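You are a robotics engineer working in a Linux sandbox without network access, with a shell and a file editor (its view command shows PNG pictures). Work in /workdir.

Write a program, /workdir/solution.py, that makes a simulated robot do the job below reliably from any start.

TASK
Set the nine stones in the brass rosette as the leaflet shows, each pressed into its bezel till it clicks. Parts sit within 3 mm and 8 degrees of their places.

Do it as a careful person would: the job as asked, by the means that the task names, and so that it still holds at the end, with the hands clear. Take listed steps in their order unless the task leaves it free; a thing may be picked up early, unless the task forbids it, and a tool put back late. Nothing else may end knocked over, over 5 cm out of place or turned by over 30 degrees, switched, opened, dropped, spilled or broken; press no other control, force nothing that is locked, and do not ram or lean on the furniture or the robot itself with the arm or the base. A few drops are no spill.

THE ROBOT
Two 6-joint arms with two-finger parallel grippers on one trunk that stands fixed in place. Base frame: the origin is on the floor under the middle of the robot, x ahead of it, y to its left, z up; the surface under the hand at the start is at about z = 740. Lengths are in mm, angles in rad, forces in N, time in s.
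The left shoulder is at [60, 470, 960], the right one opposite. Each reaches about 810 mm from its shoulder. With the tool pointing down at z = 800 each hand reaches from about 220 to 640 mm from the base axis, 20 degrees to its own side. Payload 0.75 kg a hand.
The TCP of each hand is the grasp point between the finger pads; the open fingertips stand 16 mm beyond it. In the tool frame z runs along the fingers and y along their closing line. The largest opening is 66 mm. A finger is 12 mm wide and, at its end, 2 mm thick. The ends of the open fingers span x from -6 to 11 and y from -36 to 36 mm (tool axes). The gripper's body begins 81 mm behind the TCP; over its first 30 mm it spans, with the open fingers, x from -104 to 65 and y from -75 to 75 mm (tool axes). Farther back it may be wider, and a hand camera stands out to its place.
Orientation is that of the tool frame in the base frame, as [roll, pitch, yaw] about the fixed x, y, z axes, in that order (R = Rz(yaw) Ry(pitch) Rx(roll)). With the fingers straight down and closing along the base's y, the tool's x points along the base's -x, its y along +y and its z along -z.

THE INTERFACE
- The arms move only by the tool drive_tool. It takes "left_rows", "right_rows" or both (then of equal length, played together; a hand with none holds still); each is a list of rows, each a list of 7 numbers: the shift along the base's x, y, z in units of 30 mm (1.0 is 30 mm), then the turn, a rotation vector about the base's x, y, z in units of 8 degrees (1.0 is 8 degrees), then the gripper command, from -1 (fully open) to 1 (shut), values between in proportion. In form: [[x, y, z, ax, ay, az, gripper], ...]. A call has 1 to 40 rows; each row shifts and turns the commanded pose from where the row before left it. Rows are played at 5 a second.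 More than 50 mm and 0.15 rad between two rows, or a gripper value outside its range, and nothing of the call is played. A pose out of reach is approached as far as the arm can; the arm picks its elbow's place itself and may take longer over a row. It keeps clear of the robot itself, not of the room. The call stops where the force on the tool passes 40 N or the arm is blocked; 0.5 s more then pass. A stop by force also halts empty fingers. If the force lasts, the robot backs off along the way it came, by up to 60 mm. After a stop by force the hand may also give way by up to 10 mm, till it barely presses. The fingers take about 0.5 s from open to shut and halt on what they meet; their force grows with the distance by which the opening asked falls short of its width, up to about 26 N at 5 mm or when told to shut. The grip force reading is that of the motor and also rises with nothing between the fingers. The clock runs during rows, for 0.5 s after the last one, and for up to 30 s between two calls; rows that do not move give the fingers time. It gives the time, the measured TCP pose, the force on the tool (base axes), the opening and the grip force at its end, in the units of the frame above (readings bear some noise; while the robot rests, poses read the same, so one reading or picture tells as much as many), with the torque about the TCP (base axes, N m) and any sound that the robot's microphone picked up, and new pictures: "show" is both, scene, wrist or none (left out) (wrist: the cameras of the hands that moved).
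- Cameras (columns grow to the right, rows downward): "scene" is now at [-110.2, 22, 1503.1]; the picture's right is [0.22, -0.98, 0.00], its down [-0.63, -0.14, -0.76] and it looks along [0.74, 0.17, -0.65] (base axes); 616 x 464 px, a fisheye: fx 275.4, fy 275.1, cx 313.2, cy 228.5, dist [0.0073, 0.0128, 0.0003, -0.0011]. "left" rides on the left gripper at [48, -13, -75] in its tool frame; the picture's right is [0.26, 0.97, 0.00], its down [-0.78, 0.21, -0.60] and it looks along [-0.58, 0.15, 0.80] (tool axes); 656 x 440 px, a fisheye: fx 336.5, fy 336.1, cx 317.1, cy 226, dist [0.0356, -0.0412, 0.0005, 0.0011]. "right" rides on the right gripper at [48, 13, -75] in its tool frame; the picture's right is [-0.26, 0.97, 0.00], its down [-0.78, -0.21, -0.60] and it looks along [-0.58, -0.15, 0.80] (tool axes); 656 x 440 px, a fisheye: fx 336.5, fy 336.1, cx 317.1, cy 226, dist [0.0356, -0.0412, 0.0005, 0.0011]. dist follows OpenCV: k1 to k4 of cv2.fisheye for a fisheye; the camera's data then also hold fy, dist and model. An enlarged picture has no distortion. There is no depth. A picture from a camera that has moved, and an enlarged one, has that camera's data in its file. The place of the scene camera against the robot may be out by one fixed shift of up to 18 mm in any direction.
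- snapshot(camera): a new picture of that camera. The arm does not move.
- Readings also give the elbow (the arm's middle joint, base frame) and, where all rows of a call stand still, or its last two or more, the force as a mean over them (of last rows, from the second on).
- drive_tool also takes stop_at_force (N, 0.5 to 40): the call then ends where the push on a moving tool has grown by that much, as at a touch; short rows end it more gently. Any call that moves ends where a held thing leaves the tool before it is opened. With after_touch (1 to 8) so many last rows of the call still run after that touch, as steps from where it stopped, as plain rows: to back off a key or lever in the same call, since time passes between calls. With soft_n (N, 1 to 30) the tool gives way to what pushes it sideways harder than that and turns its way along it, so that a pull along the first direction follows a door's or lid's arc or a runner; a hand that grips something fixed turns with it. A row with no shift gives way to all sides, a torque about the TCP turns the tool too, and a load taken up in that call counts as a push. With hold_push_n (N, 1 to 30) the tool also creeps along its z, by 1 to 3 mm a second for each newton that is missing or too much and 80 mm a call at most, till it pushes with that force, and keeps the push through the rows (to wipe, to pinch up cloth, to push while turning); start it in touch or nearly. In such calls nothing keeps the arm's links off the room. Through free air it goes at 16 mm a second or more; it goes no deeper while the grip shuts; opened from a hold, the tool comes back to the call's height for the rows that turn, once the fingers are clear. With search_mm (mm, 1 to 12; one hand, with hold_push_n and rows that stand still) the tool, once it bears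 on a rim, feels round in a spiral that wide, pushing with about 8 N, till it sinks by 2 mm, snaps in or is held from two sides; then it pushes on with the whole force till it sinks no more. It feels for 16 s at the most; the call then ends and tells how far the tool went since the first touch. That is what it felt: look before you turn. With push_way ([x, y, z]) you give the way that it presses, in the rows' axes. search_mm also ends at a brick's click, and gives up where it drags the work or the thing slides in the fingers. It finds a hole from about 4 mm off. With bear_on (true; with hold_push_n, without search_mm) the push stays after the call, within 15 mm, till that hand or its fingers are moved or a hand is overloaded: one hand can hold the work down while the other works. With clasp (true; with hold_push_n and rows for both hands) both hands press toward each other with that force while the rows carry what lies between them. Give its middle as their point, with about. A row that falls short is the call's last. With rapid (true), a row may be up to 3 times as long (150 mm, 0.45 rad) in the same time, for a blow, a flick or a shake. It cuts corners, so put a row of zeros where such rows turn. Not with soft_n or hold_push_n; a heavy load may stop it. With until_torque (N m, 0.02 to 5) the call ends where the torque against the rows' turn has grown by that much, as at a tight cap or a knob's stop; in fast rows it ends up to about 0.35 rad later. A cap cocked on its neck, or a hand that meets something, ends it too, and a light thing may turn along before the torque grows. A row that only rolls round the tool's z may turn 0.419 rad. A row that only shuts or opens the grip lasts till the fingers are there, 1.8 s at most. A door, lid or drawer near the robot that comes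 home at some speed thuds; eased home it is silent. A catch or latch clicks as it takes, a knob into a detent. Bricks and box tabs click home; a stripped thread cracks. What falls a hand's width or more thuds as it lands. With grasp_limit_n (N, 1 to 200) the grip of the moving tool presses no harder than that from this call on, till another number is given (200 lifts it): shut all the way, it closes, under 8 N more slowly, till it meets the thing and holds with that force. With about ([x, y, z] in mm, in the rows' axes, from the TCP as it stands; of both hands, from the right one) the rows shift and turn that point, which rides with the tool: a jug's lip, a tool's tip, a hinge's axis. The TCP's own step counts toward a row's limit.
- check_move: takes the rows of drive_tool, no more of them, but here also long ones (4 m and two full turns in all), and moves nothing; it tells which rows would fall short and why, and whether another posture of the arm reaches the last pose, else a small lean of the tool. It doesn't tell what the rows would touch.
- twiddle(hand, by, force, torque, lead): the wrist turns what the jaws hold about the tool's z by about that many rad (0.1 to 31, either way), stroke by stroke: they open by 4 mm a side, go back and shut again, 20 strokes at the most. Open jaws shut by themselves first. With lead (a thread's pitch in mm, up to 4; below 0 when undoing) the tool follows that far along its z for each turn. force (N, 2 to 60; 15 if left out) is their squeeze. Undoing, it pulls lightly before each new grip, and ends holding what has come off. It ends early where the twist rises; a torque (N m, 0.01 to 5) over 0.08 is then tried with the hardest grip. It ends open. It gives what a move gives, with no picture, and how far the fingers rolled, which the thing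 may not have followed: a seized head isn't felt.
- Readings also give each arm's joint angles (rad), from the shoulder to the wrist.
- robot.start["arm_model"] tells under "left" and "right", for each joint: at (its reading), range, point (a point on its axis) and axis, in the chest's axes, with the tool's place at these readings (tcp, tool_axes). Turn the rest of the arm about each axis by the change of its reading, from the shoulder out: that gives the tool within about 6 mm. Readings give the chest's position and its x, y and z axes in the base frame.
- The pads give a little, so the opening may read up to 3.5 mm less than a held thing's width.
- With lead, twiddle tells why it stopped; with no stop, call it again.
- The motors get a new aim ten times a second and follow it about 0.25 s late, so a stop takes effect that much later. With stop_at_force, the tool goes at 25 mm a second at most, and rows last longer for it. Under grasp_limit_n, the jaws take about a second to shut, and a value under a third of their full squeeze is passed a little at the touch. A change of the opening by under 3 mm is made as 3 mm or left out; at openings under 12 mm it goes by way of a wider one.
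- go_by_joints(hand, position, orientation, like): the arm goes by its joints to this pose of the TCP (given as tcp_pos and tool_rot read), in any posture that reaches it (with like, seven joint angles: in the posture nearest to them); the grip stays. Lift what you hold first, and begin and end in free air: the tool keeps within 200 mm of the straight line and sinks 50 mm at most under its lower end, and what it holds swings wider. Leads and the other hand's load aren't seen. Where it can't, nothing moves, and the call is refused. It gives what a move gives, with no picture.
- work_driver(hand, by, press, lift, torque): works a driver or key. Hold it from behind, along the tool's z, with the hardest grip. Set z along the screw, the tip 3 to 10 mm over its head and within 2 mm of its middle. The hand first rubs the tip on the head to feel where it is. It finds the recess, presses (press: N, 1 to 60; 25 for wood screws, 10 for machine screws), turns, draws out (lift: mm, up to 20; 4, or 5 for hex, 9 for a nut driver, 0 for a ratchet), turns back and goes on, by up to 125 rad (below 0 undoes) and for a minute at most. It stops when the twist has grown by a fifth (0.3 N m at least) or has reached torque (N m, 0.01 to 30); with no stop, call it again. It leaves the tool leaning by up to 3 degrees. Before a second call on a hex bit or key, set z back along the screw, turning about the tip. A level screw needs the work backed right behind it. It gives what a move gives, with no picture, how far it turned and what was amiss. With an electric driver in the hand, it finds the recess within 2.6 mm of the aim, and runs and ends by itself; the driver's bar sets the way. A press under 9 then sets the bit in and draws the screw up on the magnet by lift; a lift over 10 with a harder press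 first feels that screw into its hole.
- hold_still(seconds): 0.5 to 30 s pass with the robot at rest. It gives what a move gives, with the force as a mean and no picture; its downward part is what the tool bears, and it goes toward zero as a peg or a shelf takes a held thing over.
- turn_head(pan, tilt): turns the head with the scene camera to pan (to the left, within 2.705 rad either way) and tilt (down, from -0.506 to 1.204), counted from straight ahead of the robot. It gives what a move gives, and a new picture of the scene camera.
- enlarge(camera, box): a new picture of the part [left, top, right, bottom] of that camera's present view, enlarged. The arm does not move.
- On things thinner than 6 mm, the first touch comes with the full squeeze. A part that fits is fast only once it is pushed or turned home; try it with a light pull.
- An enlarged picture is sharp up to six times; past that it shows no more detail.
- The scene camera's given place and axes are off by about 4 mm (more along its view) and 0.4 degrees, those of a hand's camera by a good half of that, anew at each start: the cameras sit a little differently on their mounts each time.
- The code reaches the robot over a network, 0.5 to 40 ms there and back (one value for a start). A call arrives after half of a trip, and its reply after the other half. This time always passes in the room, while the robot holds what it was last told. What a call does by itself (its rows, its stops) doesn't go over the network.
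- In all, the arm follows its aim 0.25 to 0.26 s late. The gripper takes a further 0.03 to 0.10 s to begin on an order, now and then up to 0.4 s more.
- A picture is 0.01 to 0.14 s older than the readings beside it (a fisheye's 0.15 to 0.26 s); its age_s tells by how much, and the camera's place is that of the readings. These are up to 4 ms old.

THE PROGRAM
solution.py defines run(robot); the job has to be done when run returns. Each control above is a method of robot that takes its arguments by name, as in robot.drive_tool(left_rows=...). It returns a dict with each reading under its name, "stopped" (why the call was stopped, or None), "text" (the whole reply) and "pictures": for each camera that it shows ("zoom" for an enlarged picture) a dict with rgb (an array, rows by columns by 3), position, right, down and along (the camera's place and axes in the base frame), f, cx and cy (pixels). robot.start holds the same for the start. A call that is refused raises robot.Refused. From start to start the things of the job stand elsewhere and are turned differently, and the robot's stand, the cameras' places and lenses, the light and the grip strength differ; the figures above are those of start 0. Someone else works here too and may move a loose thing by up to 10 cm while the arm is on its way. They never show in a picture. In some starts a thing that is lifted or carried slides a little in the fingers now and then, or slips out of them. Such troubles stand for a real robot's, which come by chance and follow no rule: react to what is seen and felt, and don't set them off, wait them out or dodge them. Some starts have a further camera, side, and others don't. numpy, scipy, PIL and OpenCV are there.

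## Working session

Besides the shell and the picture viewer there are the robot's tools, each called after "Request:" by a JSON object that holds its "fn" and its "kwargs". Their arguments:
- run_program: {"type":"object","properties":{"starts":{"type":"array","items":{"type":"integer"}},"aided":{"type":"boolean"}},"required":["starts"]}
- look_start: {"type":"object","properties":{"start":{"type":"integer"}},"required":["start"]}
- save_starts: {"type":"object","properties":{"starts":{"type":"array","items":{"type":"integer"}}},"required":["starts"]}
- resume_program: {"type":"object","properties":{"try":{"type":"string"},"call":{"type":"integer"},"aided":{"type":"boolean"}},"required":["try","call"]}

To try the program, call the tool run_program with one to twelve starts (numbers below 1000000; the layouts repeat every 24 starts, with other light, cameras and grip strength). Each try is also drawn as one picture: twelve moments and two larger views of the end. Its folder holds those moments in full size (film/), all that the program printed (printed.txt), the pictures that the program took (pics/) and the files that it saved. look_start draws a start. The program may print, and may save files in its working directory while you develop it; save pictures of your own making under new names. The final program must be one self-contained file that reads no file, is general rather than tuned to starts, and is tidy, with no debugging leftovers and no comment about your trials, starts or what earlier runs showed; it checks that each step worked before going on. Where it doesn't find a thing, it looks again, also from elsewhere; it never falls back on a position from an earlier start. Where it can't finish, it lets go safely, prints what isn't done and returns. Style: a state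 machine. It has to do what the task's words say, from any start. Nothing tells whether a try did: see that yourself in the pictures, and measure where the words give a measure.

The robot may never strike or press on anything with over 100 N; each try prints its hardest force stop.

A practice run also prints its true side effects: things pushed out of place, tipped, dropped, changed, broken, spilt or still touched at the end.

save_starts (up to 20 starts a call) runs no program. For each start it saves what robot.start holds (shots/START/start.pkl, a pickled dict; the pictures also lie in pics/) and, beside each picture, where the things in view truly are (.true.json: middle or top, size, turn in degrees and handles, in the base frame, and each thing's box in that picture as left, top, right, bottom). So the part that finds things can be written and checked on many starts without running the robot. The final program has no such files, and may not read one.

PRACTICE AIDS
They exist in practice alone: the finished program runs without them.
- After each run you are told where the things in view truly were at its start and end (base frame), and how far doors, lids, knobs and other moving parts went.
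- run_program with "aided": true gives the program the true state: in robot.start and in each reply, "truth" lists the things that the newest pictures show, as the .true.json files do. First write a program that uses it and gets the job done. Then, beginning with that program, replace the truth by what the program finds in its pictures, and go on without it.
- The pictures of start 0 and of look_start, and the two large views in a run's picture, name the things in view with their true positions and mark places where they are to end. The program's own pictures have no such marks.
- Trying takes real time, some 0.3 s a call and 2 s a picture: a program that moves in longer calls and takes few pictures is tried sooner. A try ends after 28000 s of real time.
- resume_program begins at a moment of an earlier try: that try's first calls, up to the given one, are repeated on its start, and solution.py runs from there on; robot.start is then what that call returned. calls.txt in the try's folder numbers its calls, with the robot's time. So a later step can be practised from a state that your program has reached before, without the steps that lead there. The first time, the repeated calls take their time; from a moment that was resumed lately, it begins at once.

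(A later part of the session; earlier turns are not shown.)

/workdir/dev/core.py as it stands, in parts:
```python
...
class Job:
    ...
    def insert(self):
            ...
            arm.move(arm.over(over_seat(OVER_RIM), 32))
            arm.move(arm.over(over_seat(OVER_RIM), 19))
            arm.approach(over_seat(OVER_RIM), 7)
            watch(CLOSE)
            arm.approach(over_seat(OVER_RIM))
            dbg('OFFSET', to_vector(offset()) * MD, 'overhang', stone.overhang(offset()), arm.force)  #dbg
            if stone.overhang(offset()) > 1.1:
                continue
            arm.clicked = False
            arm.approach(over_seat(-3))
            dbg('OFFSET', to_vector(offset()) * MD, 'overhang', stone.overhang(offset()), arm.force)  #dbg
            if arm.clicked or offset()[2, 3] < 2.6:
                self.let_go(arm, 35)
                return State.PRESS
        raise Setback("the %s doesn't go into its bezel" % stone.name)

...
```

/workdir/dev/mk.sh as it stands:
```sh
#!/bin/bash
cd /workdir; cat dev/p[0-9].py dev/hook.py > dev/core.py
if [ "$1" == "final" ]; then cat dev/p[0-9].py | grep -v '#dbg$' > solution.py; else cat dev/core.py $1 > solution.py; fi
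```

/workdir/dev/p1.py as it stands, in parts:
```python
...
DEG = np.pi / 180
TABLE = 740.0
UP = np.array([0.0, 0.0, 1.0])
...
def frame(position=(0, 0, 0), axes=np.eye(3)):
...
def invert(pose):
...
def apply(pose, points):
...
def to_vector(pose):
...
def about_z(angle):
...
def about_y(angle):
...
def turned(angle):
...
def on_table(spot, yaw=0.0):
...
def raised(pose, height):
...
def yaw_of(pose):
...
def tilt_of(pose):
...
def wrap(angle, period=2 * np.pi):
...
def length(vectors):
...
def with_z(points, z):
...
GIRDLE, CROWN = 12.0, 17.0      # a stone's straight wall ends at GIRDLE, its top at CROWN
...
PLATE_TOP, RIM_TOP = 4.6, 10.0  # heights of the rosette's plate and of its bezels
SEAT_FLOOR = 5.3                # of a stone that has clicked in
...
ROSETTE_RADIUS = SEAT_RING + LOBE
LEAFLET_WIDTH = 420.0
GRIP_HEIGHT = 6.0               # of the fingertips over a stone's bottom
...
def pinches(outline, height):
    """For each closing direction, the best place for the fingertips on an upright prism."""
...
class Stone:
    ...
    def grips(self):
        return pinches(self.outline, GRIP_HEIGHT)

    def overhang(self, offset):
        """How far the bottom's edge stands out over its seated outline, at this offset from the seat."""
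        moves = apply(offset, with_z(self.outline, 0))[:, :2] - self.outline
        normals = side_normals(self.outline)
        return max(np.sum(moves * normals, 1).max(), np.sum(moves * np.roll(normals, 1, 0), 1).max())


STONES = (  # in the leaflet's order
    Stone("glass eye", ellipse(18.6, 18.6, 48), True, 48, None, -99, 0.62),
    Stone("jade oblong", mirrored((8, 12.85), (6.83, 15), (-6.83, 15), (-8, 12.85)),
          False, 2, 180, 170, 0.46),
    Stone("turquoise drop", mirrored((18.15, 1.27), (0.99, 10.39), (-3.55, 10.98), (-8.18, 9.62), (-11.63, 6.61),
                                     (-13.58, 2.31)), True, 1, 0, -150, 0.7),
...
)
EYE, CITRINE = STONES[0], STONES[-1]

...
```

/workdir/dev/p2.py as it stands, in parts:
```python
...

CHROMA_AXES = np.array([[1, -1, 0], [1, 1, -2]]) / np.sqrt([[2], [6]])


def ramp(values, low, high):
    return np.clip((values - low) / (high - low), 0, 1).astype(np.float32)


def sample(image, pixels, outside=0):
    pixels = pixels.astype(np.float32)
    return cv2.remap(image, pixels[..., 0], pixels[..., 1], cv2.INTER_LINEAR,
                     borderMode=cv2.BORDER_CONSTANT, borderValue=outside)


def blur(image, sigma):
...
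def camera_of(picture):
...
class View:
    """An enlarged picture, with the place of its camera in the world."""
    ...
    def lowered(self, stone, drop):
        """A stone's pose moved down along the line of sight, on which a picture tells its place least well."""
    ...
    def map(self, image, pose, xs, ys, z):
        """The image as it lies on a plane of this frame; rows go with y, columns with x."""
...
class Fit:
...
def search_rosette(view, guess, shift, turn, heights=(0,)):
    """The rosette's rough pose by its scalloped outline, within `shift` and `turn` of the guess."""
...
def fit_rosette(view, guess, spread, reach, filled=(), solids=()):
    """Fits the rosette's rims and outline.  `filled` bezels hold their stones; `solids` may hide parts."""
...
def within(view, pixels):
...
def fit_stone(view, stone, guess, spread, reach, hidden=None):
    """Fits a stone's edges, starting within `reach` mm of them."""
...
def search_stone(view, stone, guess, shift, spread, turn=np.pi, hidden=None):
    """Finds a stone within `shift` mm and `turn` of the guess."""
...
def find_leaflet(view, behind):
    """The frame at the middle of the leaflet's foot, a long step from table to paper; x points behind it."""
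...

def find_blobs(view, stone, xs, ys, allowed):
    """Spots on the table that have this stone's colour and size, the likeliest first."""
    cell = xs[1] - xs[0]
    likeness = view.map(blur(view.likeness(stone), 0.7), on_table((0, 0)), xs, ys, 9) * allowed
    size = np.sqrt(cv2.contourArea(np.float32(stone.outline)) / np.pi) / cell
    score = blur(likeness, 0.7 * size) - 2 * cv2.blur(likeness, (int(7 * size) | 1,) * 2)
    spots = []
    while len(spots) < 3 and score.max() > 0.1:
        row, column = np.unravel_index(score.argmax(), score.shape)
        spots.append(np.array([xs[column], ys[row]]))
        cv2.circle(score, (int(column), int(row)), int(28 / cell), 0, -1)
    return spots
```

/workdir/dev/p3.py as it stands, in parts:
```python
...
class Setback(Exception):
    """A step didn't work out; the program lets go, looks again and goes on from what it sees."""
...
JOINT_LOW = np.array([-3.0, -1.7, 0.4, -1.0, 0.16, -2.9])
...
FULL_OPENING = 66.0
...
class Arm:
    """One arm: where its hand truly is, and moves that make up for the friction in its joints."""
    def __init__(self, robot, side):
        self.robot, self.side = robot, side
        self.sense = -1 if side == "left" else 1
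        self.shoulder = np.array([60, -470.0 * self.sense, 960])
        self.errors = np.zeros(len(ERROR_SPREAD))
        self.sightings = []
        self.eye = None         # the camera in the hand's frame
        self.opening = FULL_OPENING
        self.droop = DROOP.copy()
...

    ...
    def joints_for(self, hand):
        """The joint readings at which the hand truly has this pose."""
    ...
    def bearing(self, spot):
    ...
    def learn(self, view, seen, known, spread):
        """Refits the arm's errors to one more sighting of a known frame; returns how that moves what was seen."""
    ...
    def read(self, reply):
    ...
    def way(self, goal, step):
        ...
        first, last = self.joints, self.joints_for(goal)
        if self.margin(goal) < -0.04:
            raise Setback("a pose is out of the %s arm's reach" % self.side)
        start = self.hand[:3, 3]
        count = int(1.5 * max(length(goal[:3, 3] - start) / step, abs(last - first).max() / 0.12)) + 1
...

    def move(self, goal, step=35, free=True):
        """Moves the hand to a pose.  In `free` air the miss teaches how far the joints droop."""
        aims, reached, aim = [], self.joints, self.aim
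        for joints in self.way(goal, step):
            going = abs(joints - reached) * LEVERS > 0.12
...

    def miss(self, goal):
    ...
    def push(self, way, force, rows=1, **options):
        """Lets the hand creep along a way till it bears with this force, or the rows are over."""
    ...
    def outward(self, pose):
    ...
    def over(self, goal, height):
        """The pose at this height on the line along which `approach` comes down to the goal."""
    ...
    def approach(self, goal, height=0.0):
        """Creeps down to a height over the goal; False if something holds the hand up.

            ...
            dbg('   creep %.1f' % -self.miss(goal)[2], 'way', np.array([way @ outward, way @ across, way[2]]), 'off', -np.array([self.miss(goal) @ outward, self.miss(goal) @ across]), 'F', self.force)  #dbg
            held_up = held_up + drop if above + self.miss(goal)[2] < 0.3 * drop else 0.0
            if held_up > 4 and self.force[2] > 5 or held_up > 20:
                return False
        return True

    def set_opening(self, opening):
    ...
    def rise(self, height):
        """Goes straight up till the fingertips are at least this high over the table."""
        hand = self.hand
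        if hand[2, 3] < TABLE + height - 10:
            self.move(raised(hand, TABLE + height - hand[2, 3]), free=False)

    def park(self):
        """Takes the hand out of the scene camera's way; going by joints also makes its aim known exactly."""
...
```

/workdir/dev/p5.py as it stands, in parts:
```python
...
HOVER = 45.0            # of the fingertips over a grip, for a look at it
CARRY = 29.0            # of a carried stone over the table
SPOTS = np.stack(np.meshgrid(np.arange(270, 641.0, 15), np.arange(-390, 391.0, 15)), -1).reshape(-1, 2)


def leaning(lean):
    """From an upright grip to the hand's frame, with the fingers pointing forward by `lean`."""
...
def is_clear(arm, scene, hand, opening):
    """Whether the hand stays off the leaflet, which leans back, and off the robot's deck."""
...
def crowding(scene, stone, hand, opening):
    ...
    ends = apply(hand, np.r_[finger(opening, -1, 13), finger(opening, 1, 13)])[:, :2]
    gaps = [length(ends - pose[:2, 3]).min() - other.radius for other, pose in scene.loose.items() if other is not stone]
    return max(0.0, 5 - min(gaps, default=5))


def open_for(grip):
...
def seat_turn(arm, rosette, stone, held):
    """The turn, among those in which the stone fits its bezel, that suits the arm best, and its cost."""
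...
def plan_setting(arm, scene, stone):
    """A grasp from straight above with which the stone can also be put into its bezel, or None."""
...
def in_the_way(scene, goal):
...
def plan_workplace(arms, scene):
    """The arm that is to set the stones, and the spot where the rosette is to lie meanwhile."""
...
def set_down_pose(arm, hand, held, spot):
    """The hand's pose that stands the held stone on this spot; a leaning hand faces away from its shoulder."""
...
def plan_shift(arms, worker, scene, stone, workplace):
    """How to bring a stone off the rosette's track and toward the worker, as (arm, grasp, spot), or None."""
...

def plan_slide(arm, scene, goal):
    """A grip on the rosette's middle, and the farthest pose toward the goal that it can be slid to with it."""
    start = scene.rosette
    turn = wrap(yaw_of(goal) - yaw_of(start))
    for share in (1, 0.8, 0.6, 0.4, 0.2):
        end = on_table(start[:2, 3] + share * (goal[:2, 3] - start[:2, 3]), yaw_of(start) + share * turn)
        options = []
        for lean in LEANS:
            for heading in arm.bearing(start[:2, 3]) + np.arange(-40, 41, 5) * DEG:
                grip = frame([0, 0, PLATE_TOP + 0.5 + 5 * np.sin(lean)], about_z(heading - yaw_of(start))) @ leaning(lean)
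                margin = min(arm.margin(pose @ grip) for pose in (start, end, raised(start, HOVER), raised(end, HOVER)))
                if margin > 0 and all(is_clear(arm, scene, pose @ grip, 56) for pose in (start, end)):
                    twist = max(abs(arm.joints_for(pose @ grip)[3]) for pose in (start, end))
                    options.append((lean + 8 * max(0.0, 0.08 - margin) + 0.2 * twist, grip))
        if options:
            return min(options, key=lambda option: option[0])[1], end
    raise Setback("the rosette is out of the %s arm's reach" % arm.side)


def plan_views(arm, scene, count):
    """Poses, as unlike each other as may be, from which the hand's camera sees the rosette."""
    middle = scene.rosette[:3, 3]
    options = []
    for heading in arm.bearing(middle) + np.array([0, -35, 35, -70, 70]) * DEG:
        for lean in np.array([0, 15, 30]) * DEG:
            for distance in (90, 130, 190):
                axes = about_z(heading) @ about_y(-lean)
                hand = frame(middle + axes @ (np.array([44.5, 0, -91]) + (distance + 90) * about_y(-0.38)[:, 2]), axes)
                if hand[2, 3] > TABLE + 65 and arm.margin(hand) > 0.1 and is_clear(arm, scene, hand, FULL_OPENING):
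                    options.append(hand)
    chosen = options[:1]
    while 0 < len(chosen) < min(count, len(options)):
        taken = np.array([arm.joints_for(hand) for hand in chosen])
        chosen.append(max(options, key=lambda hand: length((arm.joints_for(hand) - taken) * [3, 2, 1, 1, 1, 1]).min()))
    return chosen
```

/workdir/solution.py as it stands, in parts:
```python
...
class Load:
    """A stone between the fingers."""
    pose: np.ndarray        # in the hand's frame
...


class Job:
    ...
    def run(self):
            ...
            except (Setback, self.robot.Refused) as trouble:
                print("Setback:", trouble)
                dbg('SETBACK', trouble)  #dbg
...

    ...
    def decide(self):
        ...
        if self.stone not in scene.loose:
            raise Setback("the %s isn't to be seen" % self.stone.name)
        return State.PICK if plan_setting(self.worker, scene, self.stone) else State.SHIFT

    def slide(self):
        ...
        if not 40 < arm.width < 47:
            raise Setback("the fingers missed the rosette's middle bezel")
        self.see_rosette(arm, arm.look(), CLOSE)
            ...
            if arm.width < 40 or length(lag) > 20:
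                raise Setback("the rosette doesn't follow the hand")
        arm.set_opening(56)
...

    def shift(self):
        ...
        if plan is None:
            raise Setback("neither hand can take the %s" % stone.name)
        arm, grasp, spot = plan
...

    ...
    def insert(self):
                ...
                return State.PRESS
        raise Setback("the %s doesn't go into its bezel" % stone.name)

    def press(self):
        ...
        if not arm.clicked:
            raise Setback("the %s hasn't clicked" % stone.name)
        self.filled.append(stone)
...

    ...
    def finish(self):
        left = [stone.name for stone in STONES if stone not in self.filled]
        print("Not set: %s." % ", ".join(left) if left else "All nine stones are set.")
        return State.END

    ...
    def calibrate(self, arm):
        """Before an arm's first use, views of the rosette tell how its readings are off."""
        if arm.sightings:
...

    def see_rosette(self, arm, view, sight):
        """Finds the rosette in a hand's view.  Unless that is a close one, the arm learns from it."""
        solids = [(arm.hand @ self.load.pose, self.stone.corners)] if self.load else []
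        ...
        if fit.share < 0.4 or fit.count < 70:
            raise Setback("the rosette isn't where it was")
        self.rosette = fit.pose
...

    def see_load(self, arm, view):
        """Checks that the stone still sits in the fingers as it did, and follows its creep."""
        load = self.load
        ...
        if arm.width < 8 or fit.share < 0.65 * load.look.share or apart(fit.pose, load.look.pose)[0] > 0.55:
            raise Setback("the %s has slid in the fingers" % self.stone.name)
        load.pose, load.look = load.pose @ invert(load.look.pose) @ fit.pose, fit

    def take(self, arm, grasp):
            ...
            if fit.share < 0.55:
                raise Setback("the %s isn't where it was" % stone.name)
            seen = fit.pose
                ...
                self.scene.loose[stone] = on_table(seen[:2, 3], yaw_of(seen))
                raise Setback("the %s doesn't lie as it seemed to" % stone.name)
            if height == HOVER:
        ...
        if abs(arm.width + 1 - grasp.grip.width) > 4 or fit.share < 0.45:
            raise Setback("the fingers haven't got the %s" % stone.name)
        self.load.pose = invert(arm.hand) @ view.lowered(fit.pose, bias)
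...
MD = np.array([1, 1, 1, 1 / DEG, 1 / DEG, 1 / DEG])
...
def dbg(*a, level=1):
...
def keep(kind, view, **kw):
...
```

View /workdir/pics/show.png

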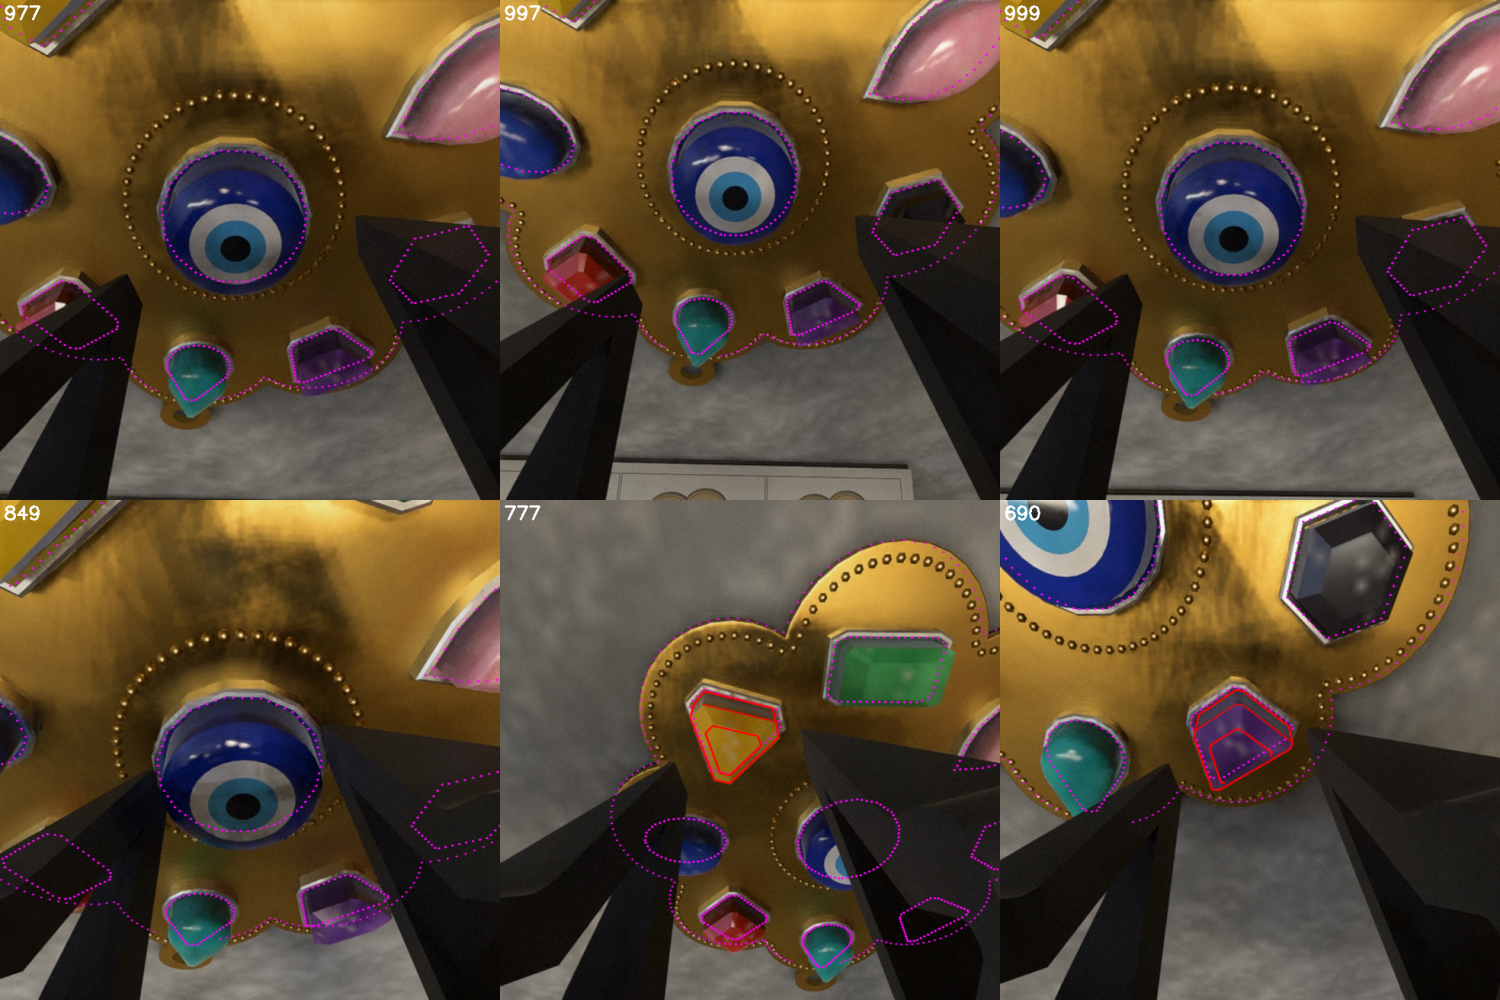

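```bash
cd /workdir; cp -r dev dev_bak015; python3 - <<'E'
import re
def sub(f, a, b, n=1):
    s=open(f).read(); assert s.count(a)>=1, (f,a); open(f,'w').write(s.replace(a,b) if n==0 else s.replace(a,b,n))
sub('dev/p1.py', '''        return pinches(self.outline, GRIP_HEIGHT)''', '''        return [grip for grip in pinches(self.outline, GRIP_HEIGHT) if grip.risk < 0.16]''')
sub('dev/p1.py', "EYE, CITRINE = STONES[0], STONES[-1]", "EYE = STONES[0]")
sub('dev/p3.py', '''        if self.margin(goal) < -0.04:
            raise Setback("a pose is out of the %s arm's reach" % self.side)
        start = self.hand''', '''        start = self.hand''')
sub('dev/p3.py', '''        aims, reached, aim = [], self.joints, self.aim
''', '''        if free and self.margin(goal) < -0.06:
            raise Setback("a pose is out of the %s arm's reach" % self.side)
        aims, reached, aim = [], self.joints, self.aim
''')
sub('dev/p3.py', '''"""Creeps down to a height over the goal; False if something holds the hand up.''', '''"""Creeps down to a height over the goal, or till something holds the hand up.''')
sub('dev/p3.py', '''            held_up = held_up + drop if above + self.miss(goal)[2] < 0.3 * drop else 0.0
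            if held_up > 4 and self.force[2] > 5 or held_up > 20:
                return False
        return True
''', '''            held_up = held_up + max(drop, 1.5) if above + self.miss(goal)[2] < 0.3 * drop else 0.0
            if held_up > 4 and (self.force[2] > 5 or drop < 1) or held_up > 20:
                break
''')
sub('dev/p3.py', '''        """Goes straight up till the fingertips are at least this high over the table."""
        hand = self.hand
        if hand[2, 3] < TABLE + height - 10:
            self.move(raised(hand, TABLE + height - hand[2, 3]), free=False)
''', '''        """Goes up till the fingertips are this high over the table, drawing in if the arm is too short."""
        goal = raised(self.hand, TABLE + height - self.hand[2, 3])
        while self.joints_for(goal)[2] < JOINT_LOW[2]:
            goal[:3, 3] -= 3 * self.outward(goal)
        if self.miss(goal)[2] > 10:
            self.move(goal, step=20, free=False)
''')
sub('dev/p2.py', '''def find_blobs(view, stone, xs, ys, allowed):
    """Spots on the table that have this stone's colour and size, the likeliest first."""
    cell = xs[1] - xs[0]
    likeness = view.map(blur(view.likeness(stone), 0.7), on_table((0, 0)), xs, ys, 9) * allowed
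''', '''def find_blobs(view, stone, allowed):
    """Spots in the allowed part of AREA that have this stone's colour and size, the likeliest first."""
    cell = AREA_X[1] - AREA_X[0]
    likeness = view.map(blur(view.likeness(stone), 0.7), on_table((0, 0)), AREA_X, AREA_Y, 9) * allowed
''')
sub('dev/p2.py', '''        spots.append(np.array([xs[column], ys[row]]))''', '''        spots.append(AREA[row, column, :2])''')
sub('dev/p2.py', '''CHROMA_AXES = np.array([[1, -1, 0], [1, 1, -2]]) / np.sqrt([[2], [6]])
''', '''CHROMA_AXES = np.array([[1, -1, 0], [1, 1, -2]]) / np.sqrt([[2], [6]])
AREA_X, AREA_Y = np.arange(190, 780.0, 2), np.arange(-520, 520.0, 2)    # of the table, where things are sought
AREA = with_z(np.stack(np.meshgrid(AREA_X, AREA_Y), -1), TABLE)

# How far a thing may be from where it is expected, along and about its axes.
FAR = (20, 20, 20, 0.05, 0.05, 0.1)
NEAR = (5, 5, 0.1, 0.001, 0.001, 0.01)
CLOSE = (1, 1, 0.03, 0.0005, 0.0005, 0.003)
STANDING = (20, 20, 1, 0.002, 0.002, 1)
ASKEW = (20, 20, 1, 0.2, 0.2, 1)
GRIPPED = (3, 3, 0.03, 0.001, 0.001, 0.3)
''')
E
cat > dev/p4.py <<'E'


# ---------------------------------------------------------------- the table, seen from the head

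def upright(pose):
    return frame(pose[:3, 3], about_z(yaw_of(pose)))


def apart(first, second):
    """Distance along the table, and turn, between two frames."""
    return length(first[:2, 3] - second[:2, 3]), abs(wrap(yaw_of(first) - yaw_of(second)))


class Scene:
    """The scene camera, held still, and where each thing was last seen."""

    def __init__(self, robot):
        self.robot = robot
        self.lens = robot.turn_head(pan=0.0, tilt=0.87)["pictures"]["scene"]
        self.camera = camera_of(self.lens)
        self.rosette = None
        self.leaflet = None
        self.loose = {}     # the pose of each stone that isn't set yet
        self.filled = []    # the stones that have clicked in

    def stones(self):
        return {**self.loose, **{stone: self.rosette @ stone.seat for stone in self.filled}}

    def on_rosette(self, spots):
        return length(spots[..., :2] - self.rosette[:2, 3]) < ROSETTE_RADIUS + 2

    def before_leaflet(self):
        behind = apply(invert(self.leaflet), AREA)
        return (behind[..., 0] < 0) | (abs(behind[..., 1]) > LEAFLET_WIDTH / 2 + 100)

    def look(self, points):
        """An enlarged view that holds these points."""
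        local = apply(invert(self.camera), np.reshape(points, (-1, 3)))
        off = length(local[:, :2]) + 1e-9
        pixels = self.lens["f"] * local[:, :2] * (np.arctan2(off, local[:, 2]) / off)[:, None]
        half = max(np.ptp(pixels, axis=0).max() / 2, 52)
        middle = (pixels.min(0) + pixels.max(0)) / 2 + [self.lens["cx"], self.lens["cy"]]
        middle = np.clip(middle, half, np.array(self.lens["rgb"].shape[1::-1]) - half)
        box = [int(edge) for edge in (*(middle - half), *(middle + half))]
        return View(self.robot.enlarge(camera="scene", box=box)["pictures"]["zoom"], self.camera)

    def survey(self):
        """Brings the places of the rosette and of the stones on the table up to date."""
        overview = self.look(AREA[[0, 0, -1, -1], [0, -1, 0, -1]])
        self.find_rosette(overview)
        overview.camera = self.camera
        if self.leaflet is None:
            self.leaflet = find_leaflet(overview, self.rosette[:2, 3] + [200, 0])
        allowed = self.before_leaflet() & ~self.on_rosette(AREA)
        spots = {stone: find_blobs(overview, stone, allowed) for stone in STONES if stone not in self.filled}
        self.loose = {stone: pose for stone, pose in self.loose.items()
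                      if any(length(spot - pose[:2, 3]) < 11 for spot in spots.get(stone, ()))}
        for stone in spots:
            if stone not in self.loose:
                self.find_stone(stone, spots[stone])

    def find_rosette(self, overview):
        if self.rosette is not None:
            fit = fit_rosette(overview, self.rosette, (9, 9, 0.1, 1e-4, 1e-4, 0.1), 5, self.filled)
            distance, turn = apart(fit.pose, self.rosette)
            if fit.share > 0.5 and distance < 1 and turn < 0.7 * DEG:
                return
        guess = search_rosette(overview, on_table((480, 0)), 350, np.pi / 8)
        view = self.look(guess[:3, 3])
        first = self.rosette is None
        guess = search_rosette(view, guess, 16, 6 * DEG, (-20, -10, 0, 10, 20) if first else (0,))
        spread = (20, 20, 20, 0.01, 0.01, 0.1) if first else (20, 20, 0.1, 1e-4, 1e-4, 0.1)
        fit = max((fit_rosette(view, guess @ turned(k * np.pi / 4), spread, 4, self.filled) for k in range(8)),
                  key=lambda fit: fit.share)
        dbg('scene rosette', fit.share, to_vector(fit.pose) * MD)  #dbg
        if fit.share < 0.5:
            raise Setback("the rosette isn't to be seen")
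        self.rosette = on_table(fit.pose[:2, 3], yaw_of(fit.pose))
        if first:   # the rosette lies flat on the table, which corrects the camera's height and tilt
            self.camera = self.rosette @ invert(fit.pose) @ self.camera

    def is_free(self, spot):
        return all(length(spot - pose[:2, 3]) > stone.radius for stone, pose in self.stones().items())

    def find_stone(self, stone, spots):
        for spot in filter(self.is_free, spots):
            guess = on_table(spot)
            view = self.look(guess[:3, 3])
            fit = search_stone(view, stone, guess, 12, (20, 20, 0.3, 0.01, 0.01, 1))
            dbg('scene', stone.name, fit.share, to_vector(fit.pose) * MD)  #dbg
            keep('scene stone', view, stone=stone.name, guess=guess, pose=fit.pose, share=fit.share)  #dbg
            if fit.share > 0.65:
                self.loose[stone] = on_table(fit.pose[:2, 3], yaw_of(fit.pose))
                return

    def note(self, stone, pose):
        """Takes down a stone's place.  On the rosette it is put so high that a grip on it clears the rims."""
        floor = RIM_TOP + 1.5 - GRIP_HEIGHT if self.on_rosette(pose[:2, 3]) else 0
        self.loose[stone] = raised(on_table(pose[:2, 3], yaw_of(pose)), floor)

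    def find_stray(self, stone, view):
        """Searches a hand's view for a stone, which may also lie on the rosette; True if it is found."""
        allowed = self.before_leaflet()
        for other, pose in self.stones().items():
            allowed &= length(AREA[..., :2] - pose[:2, 3]) > other.radius + 3
        fits = []
        for spot in ((self.rosette @ stone.seat)[:2, 3], *find_blobs(view, stone, allowed)):
            guess, spread = (raised(on_table(spot), 7), ASKEW) if self.on_rosette(spot) else (on_table(spot), STANDING)
            if within(view, view.pixels(guess, [UP])).all():
                fits.append(search_stone(view, stone, guess, 15, spread))
                dbg('stray', stone.name, fits[-1].share, fits[-1].count, to_vector(fits[-1].pose) * MD)  #dbg
                keep('stray', view, stone=stone.name, guess=guess, pose=fits[-1].pose, share=fits[-1].share)  #dbg
        fits = [fit for fit in fits if fit.share > 0.55 and self.is_free(fit.pose[:2, 3])]
        if fits:
            self.note(stone, max(fits, key=lambda fit: fit.share).pose)
        return bool(fits)
E
python3 - <<'E'
def sub(f, a, b, n=1):
    s=open(f).read(); assert s.count(a)>=1, (f,a); open(f,'w').write(s.replace(a,b) if n==0 else s.replace(a,b,n))
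sub('/workdir/dev/p5.py', '''    gaps = [length(ends - pose[:2, 3]).min() - other.radius for other, pose in scene.loose.items() if other is not stone]
''', '''    gaps = [length(ends - pose[:2, 3]).min() - other.radius
            for other, pose in scene.stones().items() if other is not stone]
''')
s=open('/workdir/dev/p5.py').read()
s=s[:s.index('def plan_slide')]+'''def plan_slide(arm, scene, goal):
    """A grip on the rosette's middle, and the farthest pose toward the goal that it can be slid to with it.

    The fingers take two flats of the sixteen-sided middle bezel, so that the rosette keeps its turn.
    """
    start = scene.rosette
    turn = wrap(yaw_of(goal) - yaw_of(start))
    grips = [frame([0, 0, PLATE_TOP + 0.8 + 5 * np.sin(lean)], about_z(flat)) @ leaning(lean)
             for lean in LEANS for flat in (np.arange(16) + 0.5) * np.pi / 8]
    for share in (1, 0.8, 0.6, 0.4, 0.2):
        end = on_table(start[:2, 3] + share * (goal[:2, 3] - start[:2, 3]), yaw_of(start) + share * turn)
        options = []
        for grip in grips:
            margin = min(arm.margin(raised(pose @ grip, height)) for pose in (start, end) for height in (0, HOVER))
            if margin > 0 and all(is_clear(arm, scene, pose @ grip, 56) for pose in (start, end)):
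                wrist = np.max([abs(arm.joints_for(pose @ grip)[[3, 5]]) for pose in (start, end)], 0)
                options.append((tilt_of(grip) + 8 * max(0.0, 0.08 - margin) + wrist @ [0.2, 0.02], grip))
        if options:
            return min(options, key=lambda option: option[0])[1], end
    raise Setback("the rosette is out of the %s arm's reach" % arm.side)


def plan_views(arm, scene, spot, count, distances=(90, 130, 190)):
    """Poses, as unlike each other as may be, from which the hand's camera sees a spot on the table."""
    options = []
    for heading in arm.bearing(spot) + np.array([0, -35, 35, -70, 70]) * DEG:
        for lean in np.array([0, 15, 30, 45]) * DEG:
            for distance in distances:
                axes = about_z(heading) @ about_y(-lean)
                back = axes @ (np.array([44.5, 0, -91]) + (distance + 90) * about_y(-0.38)[:, 2])
                hand = frame(with_z(spot, TABLE) + back, axes)
                if hand[2, 3] > TABLE + 65 and arm.margin(hand) > 0.1 and is_clear(arm, scene, hand, FULL_OPENING):
                    options.append(hand)
    chosen = options[:1]
    while 0 < len(chosen) < min(count, len(options)):
        taken = np.array([arm.joints_for(hand) for hand in chosen])
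        chosen.append(max(options, key=lambda hand: length((arm.joints_for(hand) - taken) * [3, 2, 1, 1, 1, 1]).min()))
    return chosen
'''
s=s.replace("np.array([0, 15, 30, 45]) * DEG","np.array([0, 15, 30]) * DEG")
s=s.replace('''.reshape(-1, 2)

''','''.reshape(-1, 2)
LOOKOUTS = np.array([(x, y) for y in (0, 160, 320) for x in (300, 450, 600)], float)    # on an arm's own side

''',1)
open('/workdir/dev/p5.py','w').write(s)
E
cat > dev/p6.py <<'E'


# ---------------------------------------------------------------- the job

OVER_RIM = RIM_TOP - SEAT_FLOOR + 1.5   # of a stone over its seat, where it has to be lined up
IN_BEZEL = 3.0                          # a stone that rests higher over its seat is caught on the rim
ARM_GIVE = 2.8                          # by which a dragged rosette trails the arm's readings
MOST_SETBACKS = 15                      # in a row, with no stone set between them


class State(Enum):
    SURVEY = auto()     # park the arms and look over the table
    DECIDE = auto()     # choose the next step from what was seen
    SEARCH = auto()     # look for a missing stone with the hands' cameras
    SLIDE = auto()      # slide the rosette to the workplace, or back
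    SHIFT = auto()      # move a stone off the rosette, out of its way, or into the worker's reach
    PICK = auto()       # take the next stone
    INSERT = auto()     # lower it into its bezel and let go
    PRESS = auto()      # press it home
    RECOVER = auto()    # let go safely after a setback
    FINISH = auto()
    END = auto()


@dataclass
class Load:
    """A stone between the fingers."""
    pose: np.ndarray        # in the hand's frame
    look: Fit               # its last fit in that frame, at the depth that its size suggests
    taken_at: np.ndarray    # the hand's pose as it took it


class Job:
    def __init__(self, robot):
        self.robot = robot
        self.arms = [Arm(robot, side) for side in ("left", "right")]
        self.scene = Scene(robot)
        self.worker = None      # the arm that sets the stones
        self.workplace = None
        self.home = None        # where the rosette lay at first
        self.stone = None       # the one being dealt with
        self.load = None
        self.rosette = None     # as a hand's camera has last seen it
        self.goal = None        # of a slide
        self.slides_back = 0
        self.setbacks = 0

    def run(self):
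        steps = {State.SURVEY: self.survey, State.DECIDE: self.decide, State.SEARCH: self.search,
                 State.SLIDE: self.slide, State.SHIFT: self.shift, State.PICK: self.pick,
                 State.INSERT: self.insert, State.PRESS: self.press, State.RECOVER: self.recover,
                 State.FINISH: self.finish}
        state = State.SURVEY
        while state is not State.END:
            dbg('==', state.name, self.stone and self.stone.name)  #dbg
            try:
                state = steps[state]()
            except (Setback, self.robot.Refused) as trouble:
                print("Setback:", trouble)
                dbg('SETBACK', trouble)  #dbg
                self.setbacks += 1
                state = State.RECOVER if self.setbacks < MOST_SETBACKS + 3 else State.FINISH

    # States

    def survey(self):
        for arm in self.arms:
            arm.park()
        self.scene.survey()
        if self.home is None:
            self.home = self.scene.rosette
            self.worker, self.workplace = plan_workplace(self.arms, self.scene)
            dbg('worker', self.worker.side, self.workplace, self.scene.leaflet[:2, 3])  #dbg
        return State.DECIDE

    def decide(self):
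        scene = self.scene
        if len(scene.filled) == len(STONES):
            distance, turn = apart(scene.rosette, self.home)
            if max(distance / 1.5, turn / DEG) < max(1, self.slides_back - 1):
                return State.FINISH
            self.slides_back += 1
            self.goal = self.home
            return State.SLIDE
        if length(scene.rosette[:2, 3] - self.workplace) > 10:
            blocking = in_the_way(scene, self.workplace)
            if blocking:
                self.stone = blocking[0]
                return State.SHIFT
            self.goal = on_table(self.workplace, yaw_of(self.home))
            return State.SLIDE
        self.workplace = scene.rosette[:2, 3]
        self.stone = STONES[len(scene.filled)]
        if self.stone not in scene.loose:
            return State.SEARCH
        if scene.on_rosette(scene.loose[self.stone][:2, 3]) or not plan_setting(self.worker, scene, self.stone):
            return State.SHIFT
        return State.PICK

    def search(self):
        scene = self.scene
        for arm in sorted(self.arms, key=lambda arm: arm is not self.worker):
            self.calibrate(arm)
            arm.opening = FULL_OPENING
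            views = plan_views(arm, scene, scene.rosette[:2, 3], 3, (130, 190))
            for spot in LOOKOUTS * [1, -arm.sense]:
                views += plan_views(arm, scene, spot, 1, (190, 130))
            for hand in views:
                arm.move(hand)
                if scene.find_stray(self.stone, arm.look()):
                    arm.park()
                    return State.DECIDE
            arm.park()
        raise Setback("the %s isn't to be seen" % self.stone.name)

    def slide(self):
        arm, scene = self.worker, self.scene
        self.calibrate(arm)
        grip, end = plan_slide(arm, scene, self.goal)
        dbg('slide', arm.side, 'lean', tilt_of(grip) / DEG, scene.rosette[:2, 3], end[:2, 3])  #dbg
        arm.opening = 58.0
        self.rosette = scene.rosette
        arm.move(arm.over(self.rosette @ grip, HOVER))
        self.see_rosette(arm, arm.look(), FAR)
        arm.move(arm.over(self.rosette @ grip, 24))
        arm.approach(self.rosette @ grip)
        dbg('at grip', arm.miss(self.rosette @ grip), arm.force)  #dbg
        arm.set_opening(0)
        dbg('gripped', arm.width, arm.force)  #dbg
        if not 40 < arm.width < 47:
            raise Setback("the fingers missed the rosette's middle bezel")
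        start = arm.hand
        axes = (end @ invert(scene.rosette) @ start)[:3, :3]
        way = end[:3, 3] - scene.rosette[:3, 3]
        way *= 1 + ARM_GIVE / max(length(way), 1.5)
        count = int(length(way) / 35) + 1
        lag = np.zeros(3)
        for step in range(1, count + 5):
            goal = frame(start[:3, 3] + min(step / count, 1) * way, axes)
            arm.move(frame(goal[:3, 3] + lag, axes), step=12, free=False)
            dbg('slid', arm.miss(goal), arm.force, arm.width)  #dbg
            lag += 0.7 * arm.miss(goal) * [1, 1, 0]
            if arm.width < 40 or length(lag) > 20:
                raise Setback("the rosette doesn't follow the hand")
            if step >= count and arm.miss(goal) @ way < 0.8 * length(way):
                break
        self.let_go(arm)
        return State.SURVEY

    def shift(self):
        stone, scene = self.stone, self.scene
        plan = plan_shift(self.arms, self.worker, scene, stone, self.workplace)
        if plan is None:
            raise Setback("neither hand can take the %s" % stone.name)
        arm, grasp, spot = plan
        dbg('shift', arm.side, tilt_of(grasp.hand) / DEG, spot)  #dbg
        self.take(arm, grasp)
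        self.put_down(arm, set_down_pose(arm, arm.hand, self.load.pose, spot))
        return State.SURVEY

    def pick(self):
        arm = self.worker
        self.take(arm, plan_setting(arm, self.scene, self.stone))
        self.see_load(arm, arm.look())
        return State.INSERT

    def insert(self):
        arm, stone, load = self.worker, self.stone, self.load
        self.rosette = self.scene.rosette
        seat = stone.seat @ turned(seat_turn(arm, self.rosette, stone, load.pose)[1])

        def over_seat(height):
            return raised(self.rosette @ seat, height) @ invert(load.pose)

        def offset():
            return invert(self.rosette @ seat) @ arm.hand @ load.pose

        def watch(sight):
            view = arm.look()
            self.see_load(arm, view)
            self.see_rosette(arm, view, sight)

        arm.move(over_seat(CARRY - SEAT_FLOOR), step=25)
        watch(NEAR)
        for _ in range(4):
            arm.move(arm.over(over_seat(OVER_RIM), 32))
            arm.move(arm.over(over_seat(OVER_RIM), 19))
            arm.approach(over_seat(OVER_RIM), 7)
            watch(CLOSE)
            arm.approach(over_seat(OVER_RIM))
            dbg('OFFSET', to_vector(offset()) * MD, 'overhang', stone.overhang(offset()), arm.force)  #dbg
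            if stone.overhang(offset()) > 1.1:
                continue
            arm.approach(over_seat(-3))
            dbg('OFFSET', to_vector(offset()) * MD, 'overhang', stone.overhang(offset()), arm.force)  #dbg
            if arm.clicked or offset()[2, 3] < IN_BEZEL:
                self.let_go(arm)
                return State.PRESS
        raise Setback("the %s doesn't go into its bezel" % stone.name)

    def press(self):
        arm, stone = self.worker, self.stone
        self.see_rosette(arm, arm.look(), CLOSE)
        top = frame(apply(self.rosette @ stone.seat, CROWN * UP), about_z(yaw_of(arm.hand)))
        arm.set_opening(0)
        arm.move(arm.over(raised(top, 3), 16))
        arm.approach(raised(top, 3))
        arm.approach(raised(top, -4))
        dbg('touch', arm.miss(top))  #dbg
        if abs(arm.miss(top)[2]) > IN_BEZEL + 0.3:
            raise Setback("the %s doesn't lie in its bezel" % stone.name)
        for force in (12, 17, 22, 26, 30, 30):
            heard = arm.clicked
            arm.push(-UP - 0.4 * arm.outward(top), force, 6)
            dbg('press', force, arm.miss(top), arm.force, arm.clicked)  #dbg
            if heard:
                break
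        arm.move(raised(top, 40))
        if not arm.clicked:
            raise Setback("the %s hasn't clicked" % stone.name)
        self.count_click()
        return State.SURVEY

    def recover(self):
        for arm in self.arms:
            if not arm.parked and self.load and arm.width > 8 and not arm.clicked:
                arm.rise(CARRY + 15)
                self.put_down(arm, self.load.taken_at)
            elif not arm.parked:
                self.let_go(arm)
            arm.park()
        if self.worker and self.worker.clicked:
            self.count_click()
        return State.SURVEY if self.setbacks < MOST_SETBACKS else State.FINISH

    def finish(self):
        left = [stone.name for stone in STONES if stone not in self.scene.filled]
        print("Not set: %s." % ", ".join(left) if left else "All nine stones have clicked in.")
        if self.home is not None:
            print("The rosette lies %.0f mm from where it lay at first." % apart(self.scene.rosette, self.home)[0])
        return State.END

    # Steps that the states share

    def count_click(self):
        self.scene.filled.append(self.stone)
        self.worker.clicked = False
        self.setbacks = 0

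    def calibrate(self, arm):
        """Before an arm's first use, views of the rosette tell how its readings are off."""
        if arm.calibrated:
            return
        self.rosette = self.scene.rosette
        for hand in plan_views(arm, self.scene, self.rosette[:2, 3], 5):
            arm.move(hand)
            self.see_rosette(arm, arm.look(), FAR)
        arm.calibrated = True

    def see_rosette(self, arm, view, sight):
        """Finds the rosette in a hand's view.  Unless that is a close one, the arm learns from it."""
        filled = self.scene.filled
        solids = [(arm.hand @ self.load.pose, self.stone.corners)] if self.load else []
        fit = fit_rosette(view, self.rosette, sight, 3 if sight is CLOSE else 5, filled, solids)
        if fit.share < 0.6 and sight is not CLOSE:
            scope = (40, 14 * DEG, (-24, -12, 0, 12, 24)) if sight is FAR else (16, 4 * DEG)
            other = fit_rosette(view, search_rosette(view, self.rosette, *scope), sight, 5, filled, solids)
            fit = other if other.share > fit.share else fit
        dbg('  rosette', fit.share, fit.count, to_vector(invert(self.rosette) @ fit.pose) * MD)  #dbg
        keep('rosette', view, guess=self.rosette, pose=fit.pose, share=fit.share, filled=len(filled), solids=solids, sight=sight)  #dbg
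        if fit.share < 0.4 or fit.count < 50:
            raise Setback("the rosette isn't where it was")
        self.rosette = fit.pose
        if sight is not CLOSE:
            tilt = 0.004 if sight is FAR else 0.05
            self.rosette = arm.learn(view, fit.pose, self.scene.rosette, (1, 1, 0.6, tilt, tilt, 0.005)) @ fit.pose

    def see_load(self, arm, view):
        """Checks that the stone still sits in the fingers as it did, and follows its creep."""
        load = self.load
        fit = fit_stone(view, self.stone, arm.hand @ load.look.pose, GRIPPED, 0.8)
        dbg('  held', fit.share, to_vector(invert(arm.hand @ load.look.pose) @ fit.pose) * MD, arm.width)  #dbg
        keep('held', view, stone=self.stone.name, guess=arm.hand @ load.look.pose, pose=fit.pose, share=fit.share, hand=arm.hand, width=arm.width)  #dbg
        fit.pose = invert(arm.hand) @ fit.pose
        if arm.width < 8 or fit.share < 0.65 * load.look.share or apart(fit.pose, load.look.pose)[0] > 0.55:
            raise Setback("the %s has slid in the fingers" % self.stone.name)
        load.pose, load.look = load.pose @ invert(load.look.pose) @ fit.pose, fit

    def take(self, arm, grasp):
        """Picks the stone up, from the table or from where it has strayed on the rosette."""
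        stone = self.stone
        self.calibrate(arm)
        known = pose = self.scene.loose.pop(stone)
        astray = self.scene.on_rosette(known[:2, 3])
        place = invert(known) @ grasp.hand
        dbg('take', arm.side, 'risk', grasp.grip.risk, 'width', grasp.grip.width, 'q', arm.joints_for(grasp.hand))  #dbg
        arm.opening = open_for(grasp.grip)
        for height, shift, turn in ((HOVER, 25, np.pi), (22, 6, 10 * DEG)):
            arm.move(arm.over(pose @ place, height))
            view = arm.look()
            fit = search_stone(view, stone, pose, shift, ASKEW if astray else STANDING, turn)
            dbg('  stone', fit.share, fit.count, to_vector(invert(pose) @ fit.pose) * MD)  #dbg
            keep('stone', view, stone=stone.name, guess=pose, pose=fit.pose, share=fit.share)  #dbg
            if fit.share < (0.35 if astray else 0.55):
                raise Setback("the %s isn't where it was" % stone.name)
            seen = fit.pose
            if apart(seen, pose)[0] > 12 or apart(seen, pose)[1] > 15 * DEG:
                self.scene.note(stone, seen)
                raise Setback("the %s doesn't lie as it seemed to" % stone.name)
            if height == HOVER and not astray:
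                seen = arm.learn(view, seen, raised(known, 1), (2, 2, 1, 1, 1, 1)) @ seen
            bias = seen[2, 3] - known[2, 3]
            pose = upright(view.lowered(seen, bias))
        arm.approach(pose @ place)
        dbg('at grip', arm.miss(pose @ place), arm.force)  #dbg
        self.load = Load(invert(arm.hand) @ pose, fit, arm.hand)
        arm.set_opening(0)
        dbg('gripped', arm.width, 'of', grasp.grip.width, arm.force)  #dbg
        if abs(arm.width + 1 - grasp.grip.width) > (8 if astray else 4):
            raise Setback("the fingers haven't got the %s" % stone.name)
        if not astray:
            view = arm.look()
            fit = search_stone(view, stone, view.lowered(pose, -bias), 4, GRIPPED, 15 * DEG)
            dbg('  first', fit.share, to_vector(invert(view.lowered(pose, -bias)) @ fit.pose) * MD)  #dbg
            keep('first', view, stone=stone.name, guess=view.lowered(pose, -bias), pose=fit.pose, share=fit.share, hand=arm.hand)  #dbg
            if fit.share < 0.45:
                raise Setback("the %s sits awry in the fingers" % stone.name)
            self.load.pose = invert(arm.hand) @ view.lowered(fit.pose, bias)
            self.load.look = Fit(invert(arm.hand) @ fit.pose, fit.share, fit.count)
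        arm.move(raised(arm.hand, CARRY), step=20)

    def put_down(self, arm, hand):
        arm.move(raised(hand, CARRY), step=25)
        arm.move(raised(hand, 12))
        arm.approach(raised(hand, -5))
        dbg('down', arm.miss(hand), arm.force)  #dbg
        self.let_go(arm)

    def let_go(self, arm):
        arm.set_opening(max(arm.opening, arm.width + 10))
        self.load = None
        arm.rise(50)


def run(robot):
    Job(robot).run()
E
sed -i 's/        self.sightings = \[\]/        self.sightings = []\n        self.calibrated = False/' dev/p3.py; dev/mk.sh; python3 -c "import solution"; python3 -m pyflakes solution.py 2>&1 | head
```

```text
python3.13: No module named pyflakes
```

```bash
cd /workdir; python3 - <<'E'
def sub(f, a, b, n=1):
    s=open(f).read(); assert s.count(a)>=1, (f,a); open(f,'w').write(s.replace(a,b) if n==0 else s.replace(a,b,n))
sub('dev/p6.py','''        if abs(arm.width + 1 - grasp.grip.width) > (8 if astray else 4):
''','''        if astray and arm.clicked:
            raise Setback("the %s has clicked in under the fingers" % stone.name)
        if abs(arm.width + 1 - grasp.grip.width) > (8 if astray else 4):
''')
sub('dev/p6.py','''        arm.move(over_seat(CARRY - SEAT_FLOOR), step=25)
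''','''        arm.clicked = False
        arm.move(over_seat(CARRY - SEAT_FLOOR), step=25)
''')
E
dev/mk.sh; python3 -c "import solution"
```

```text
(no output)
```

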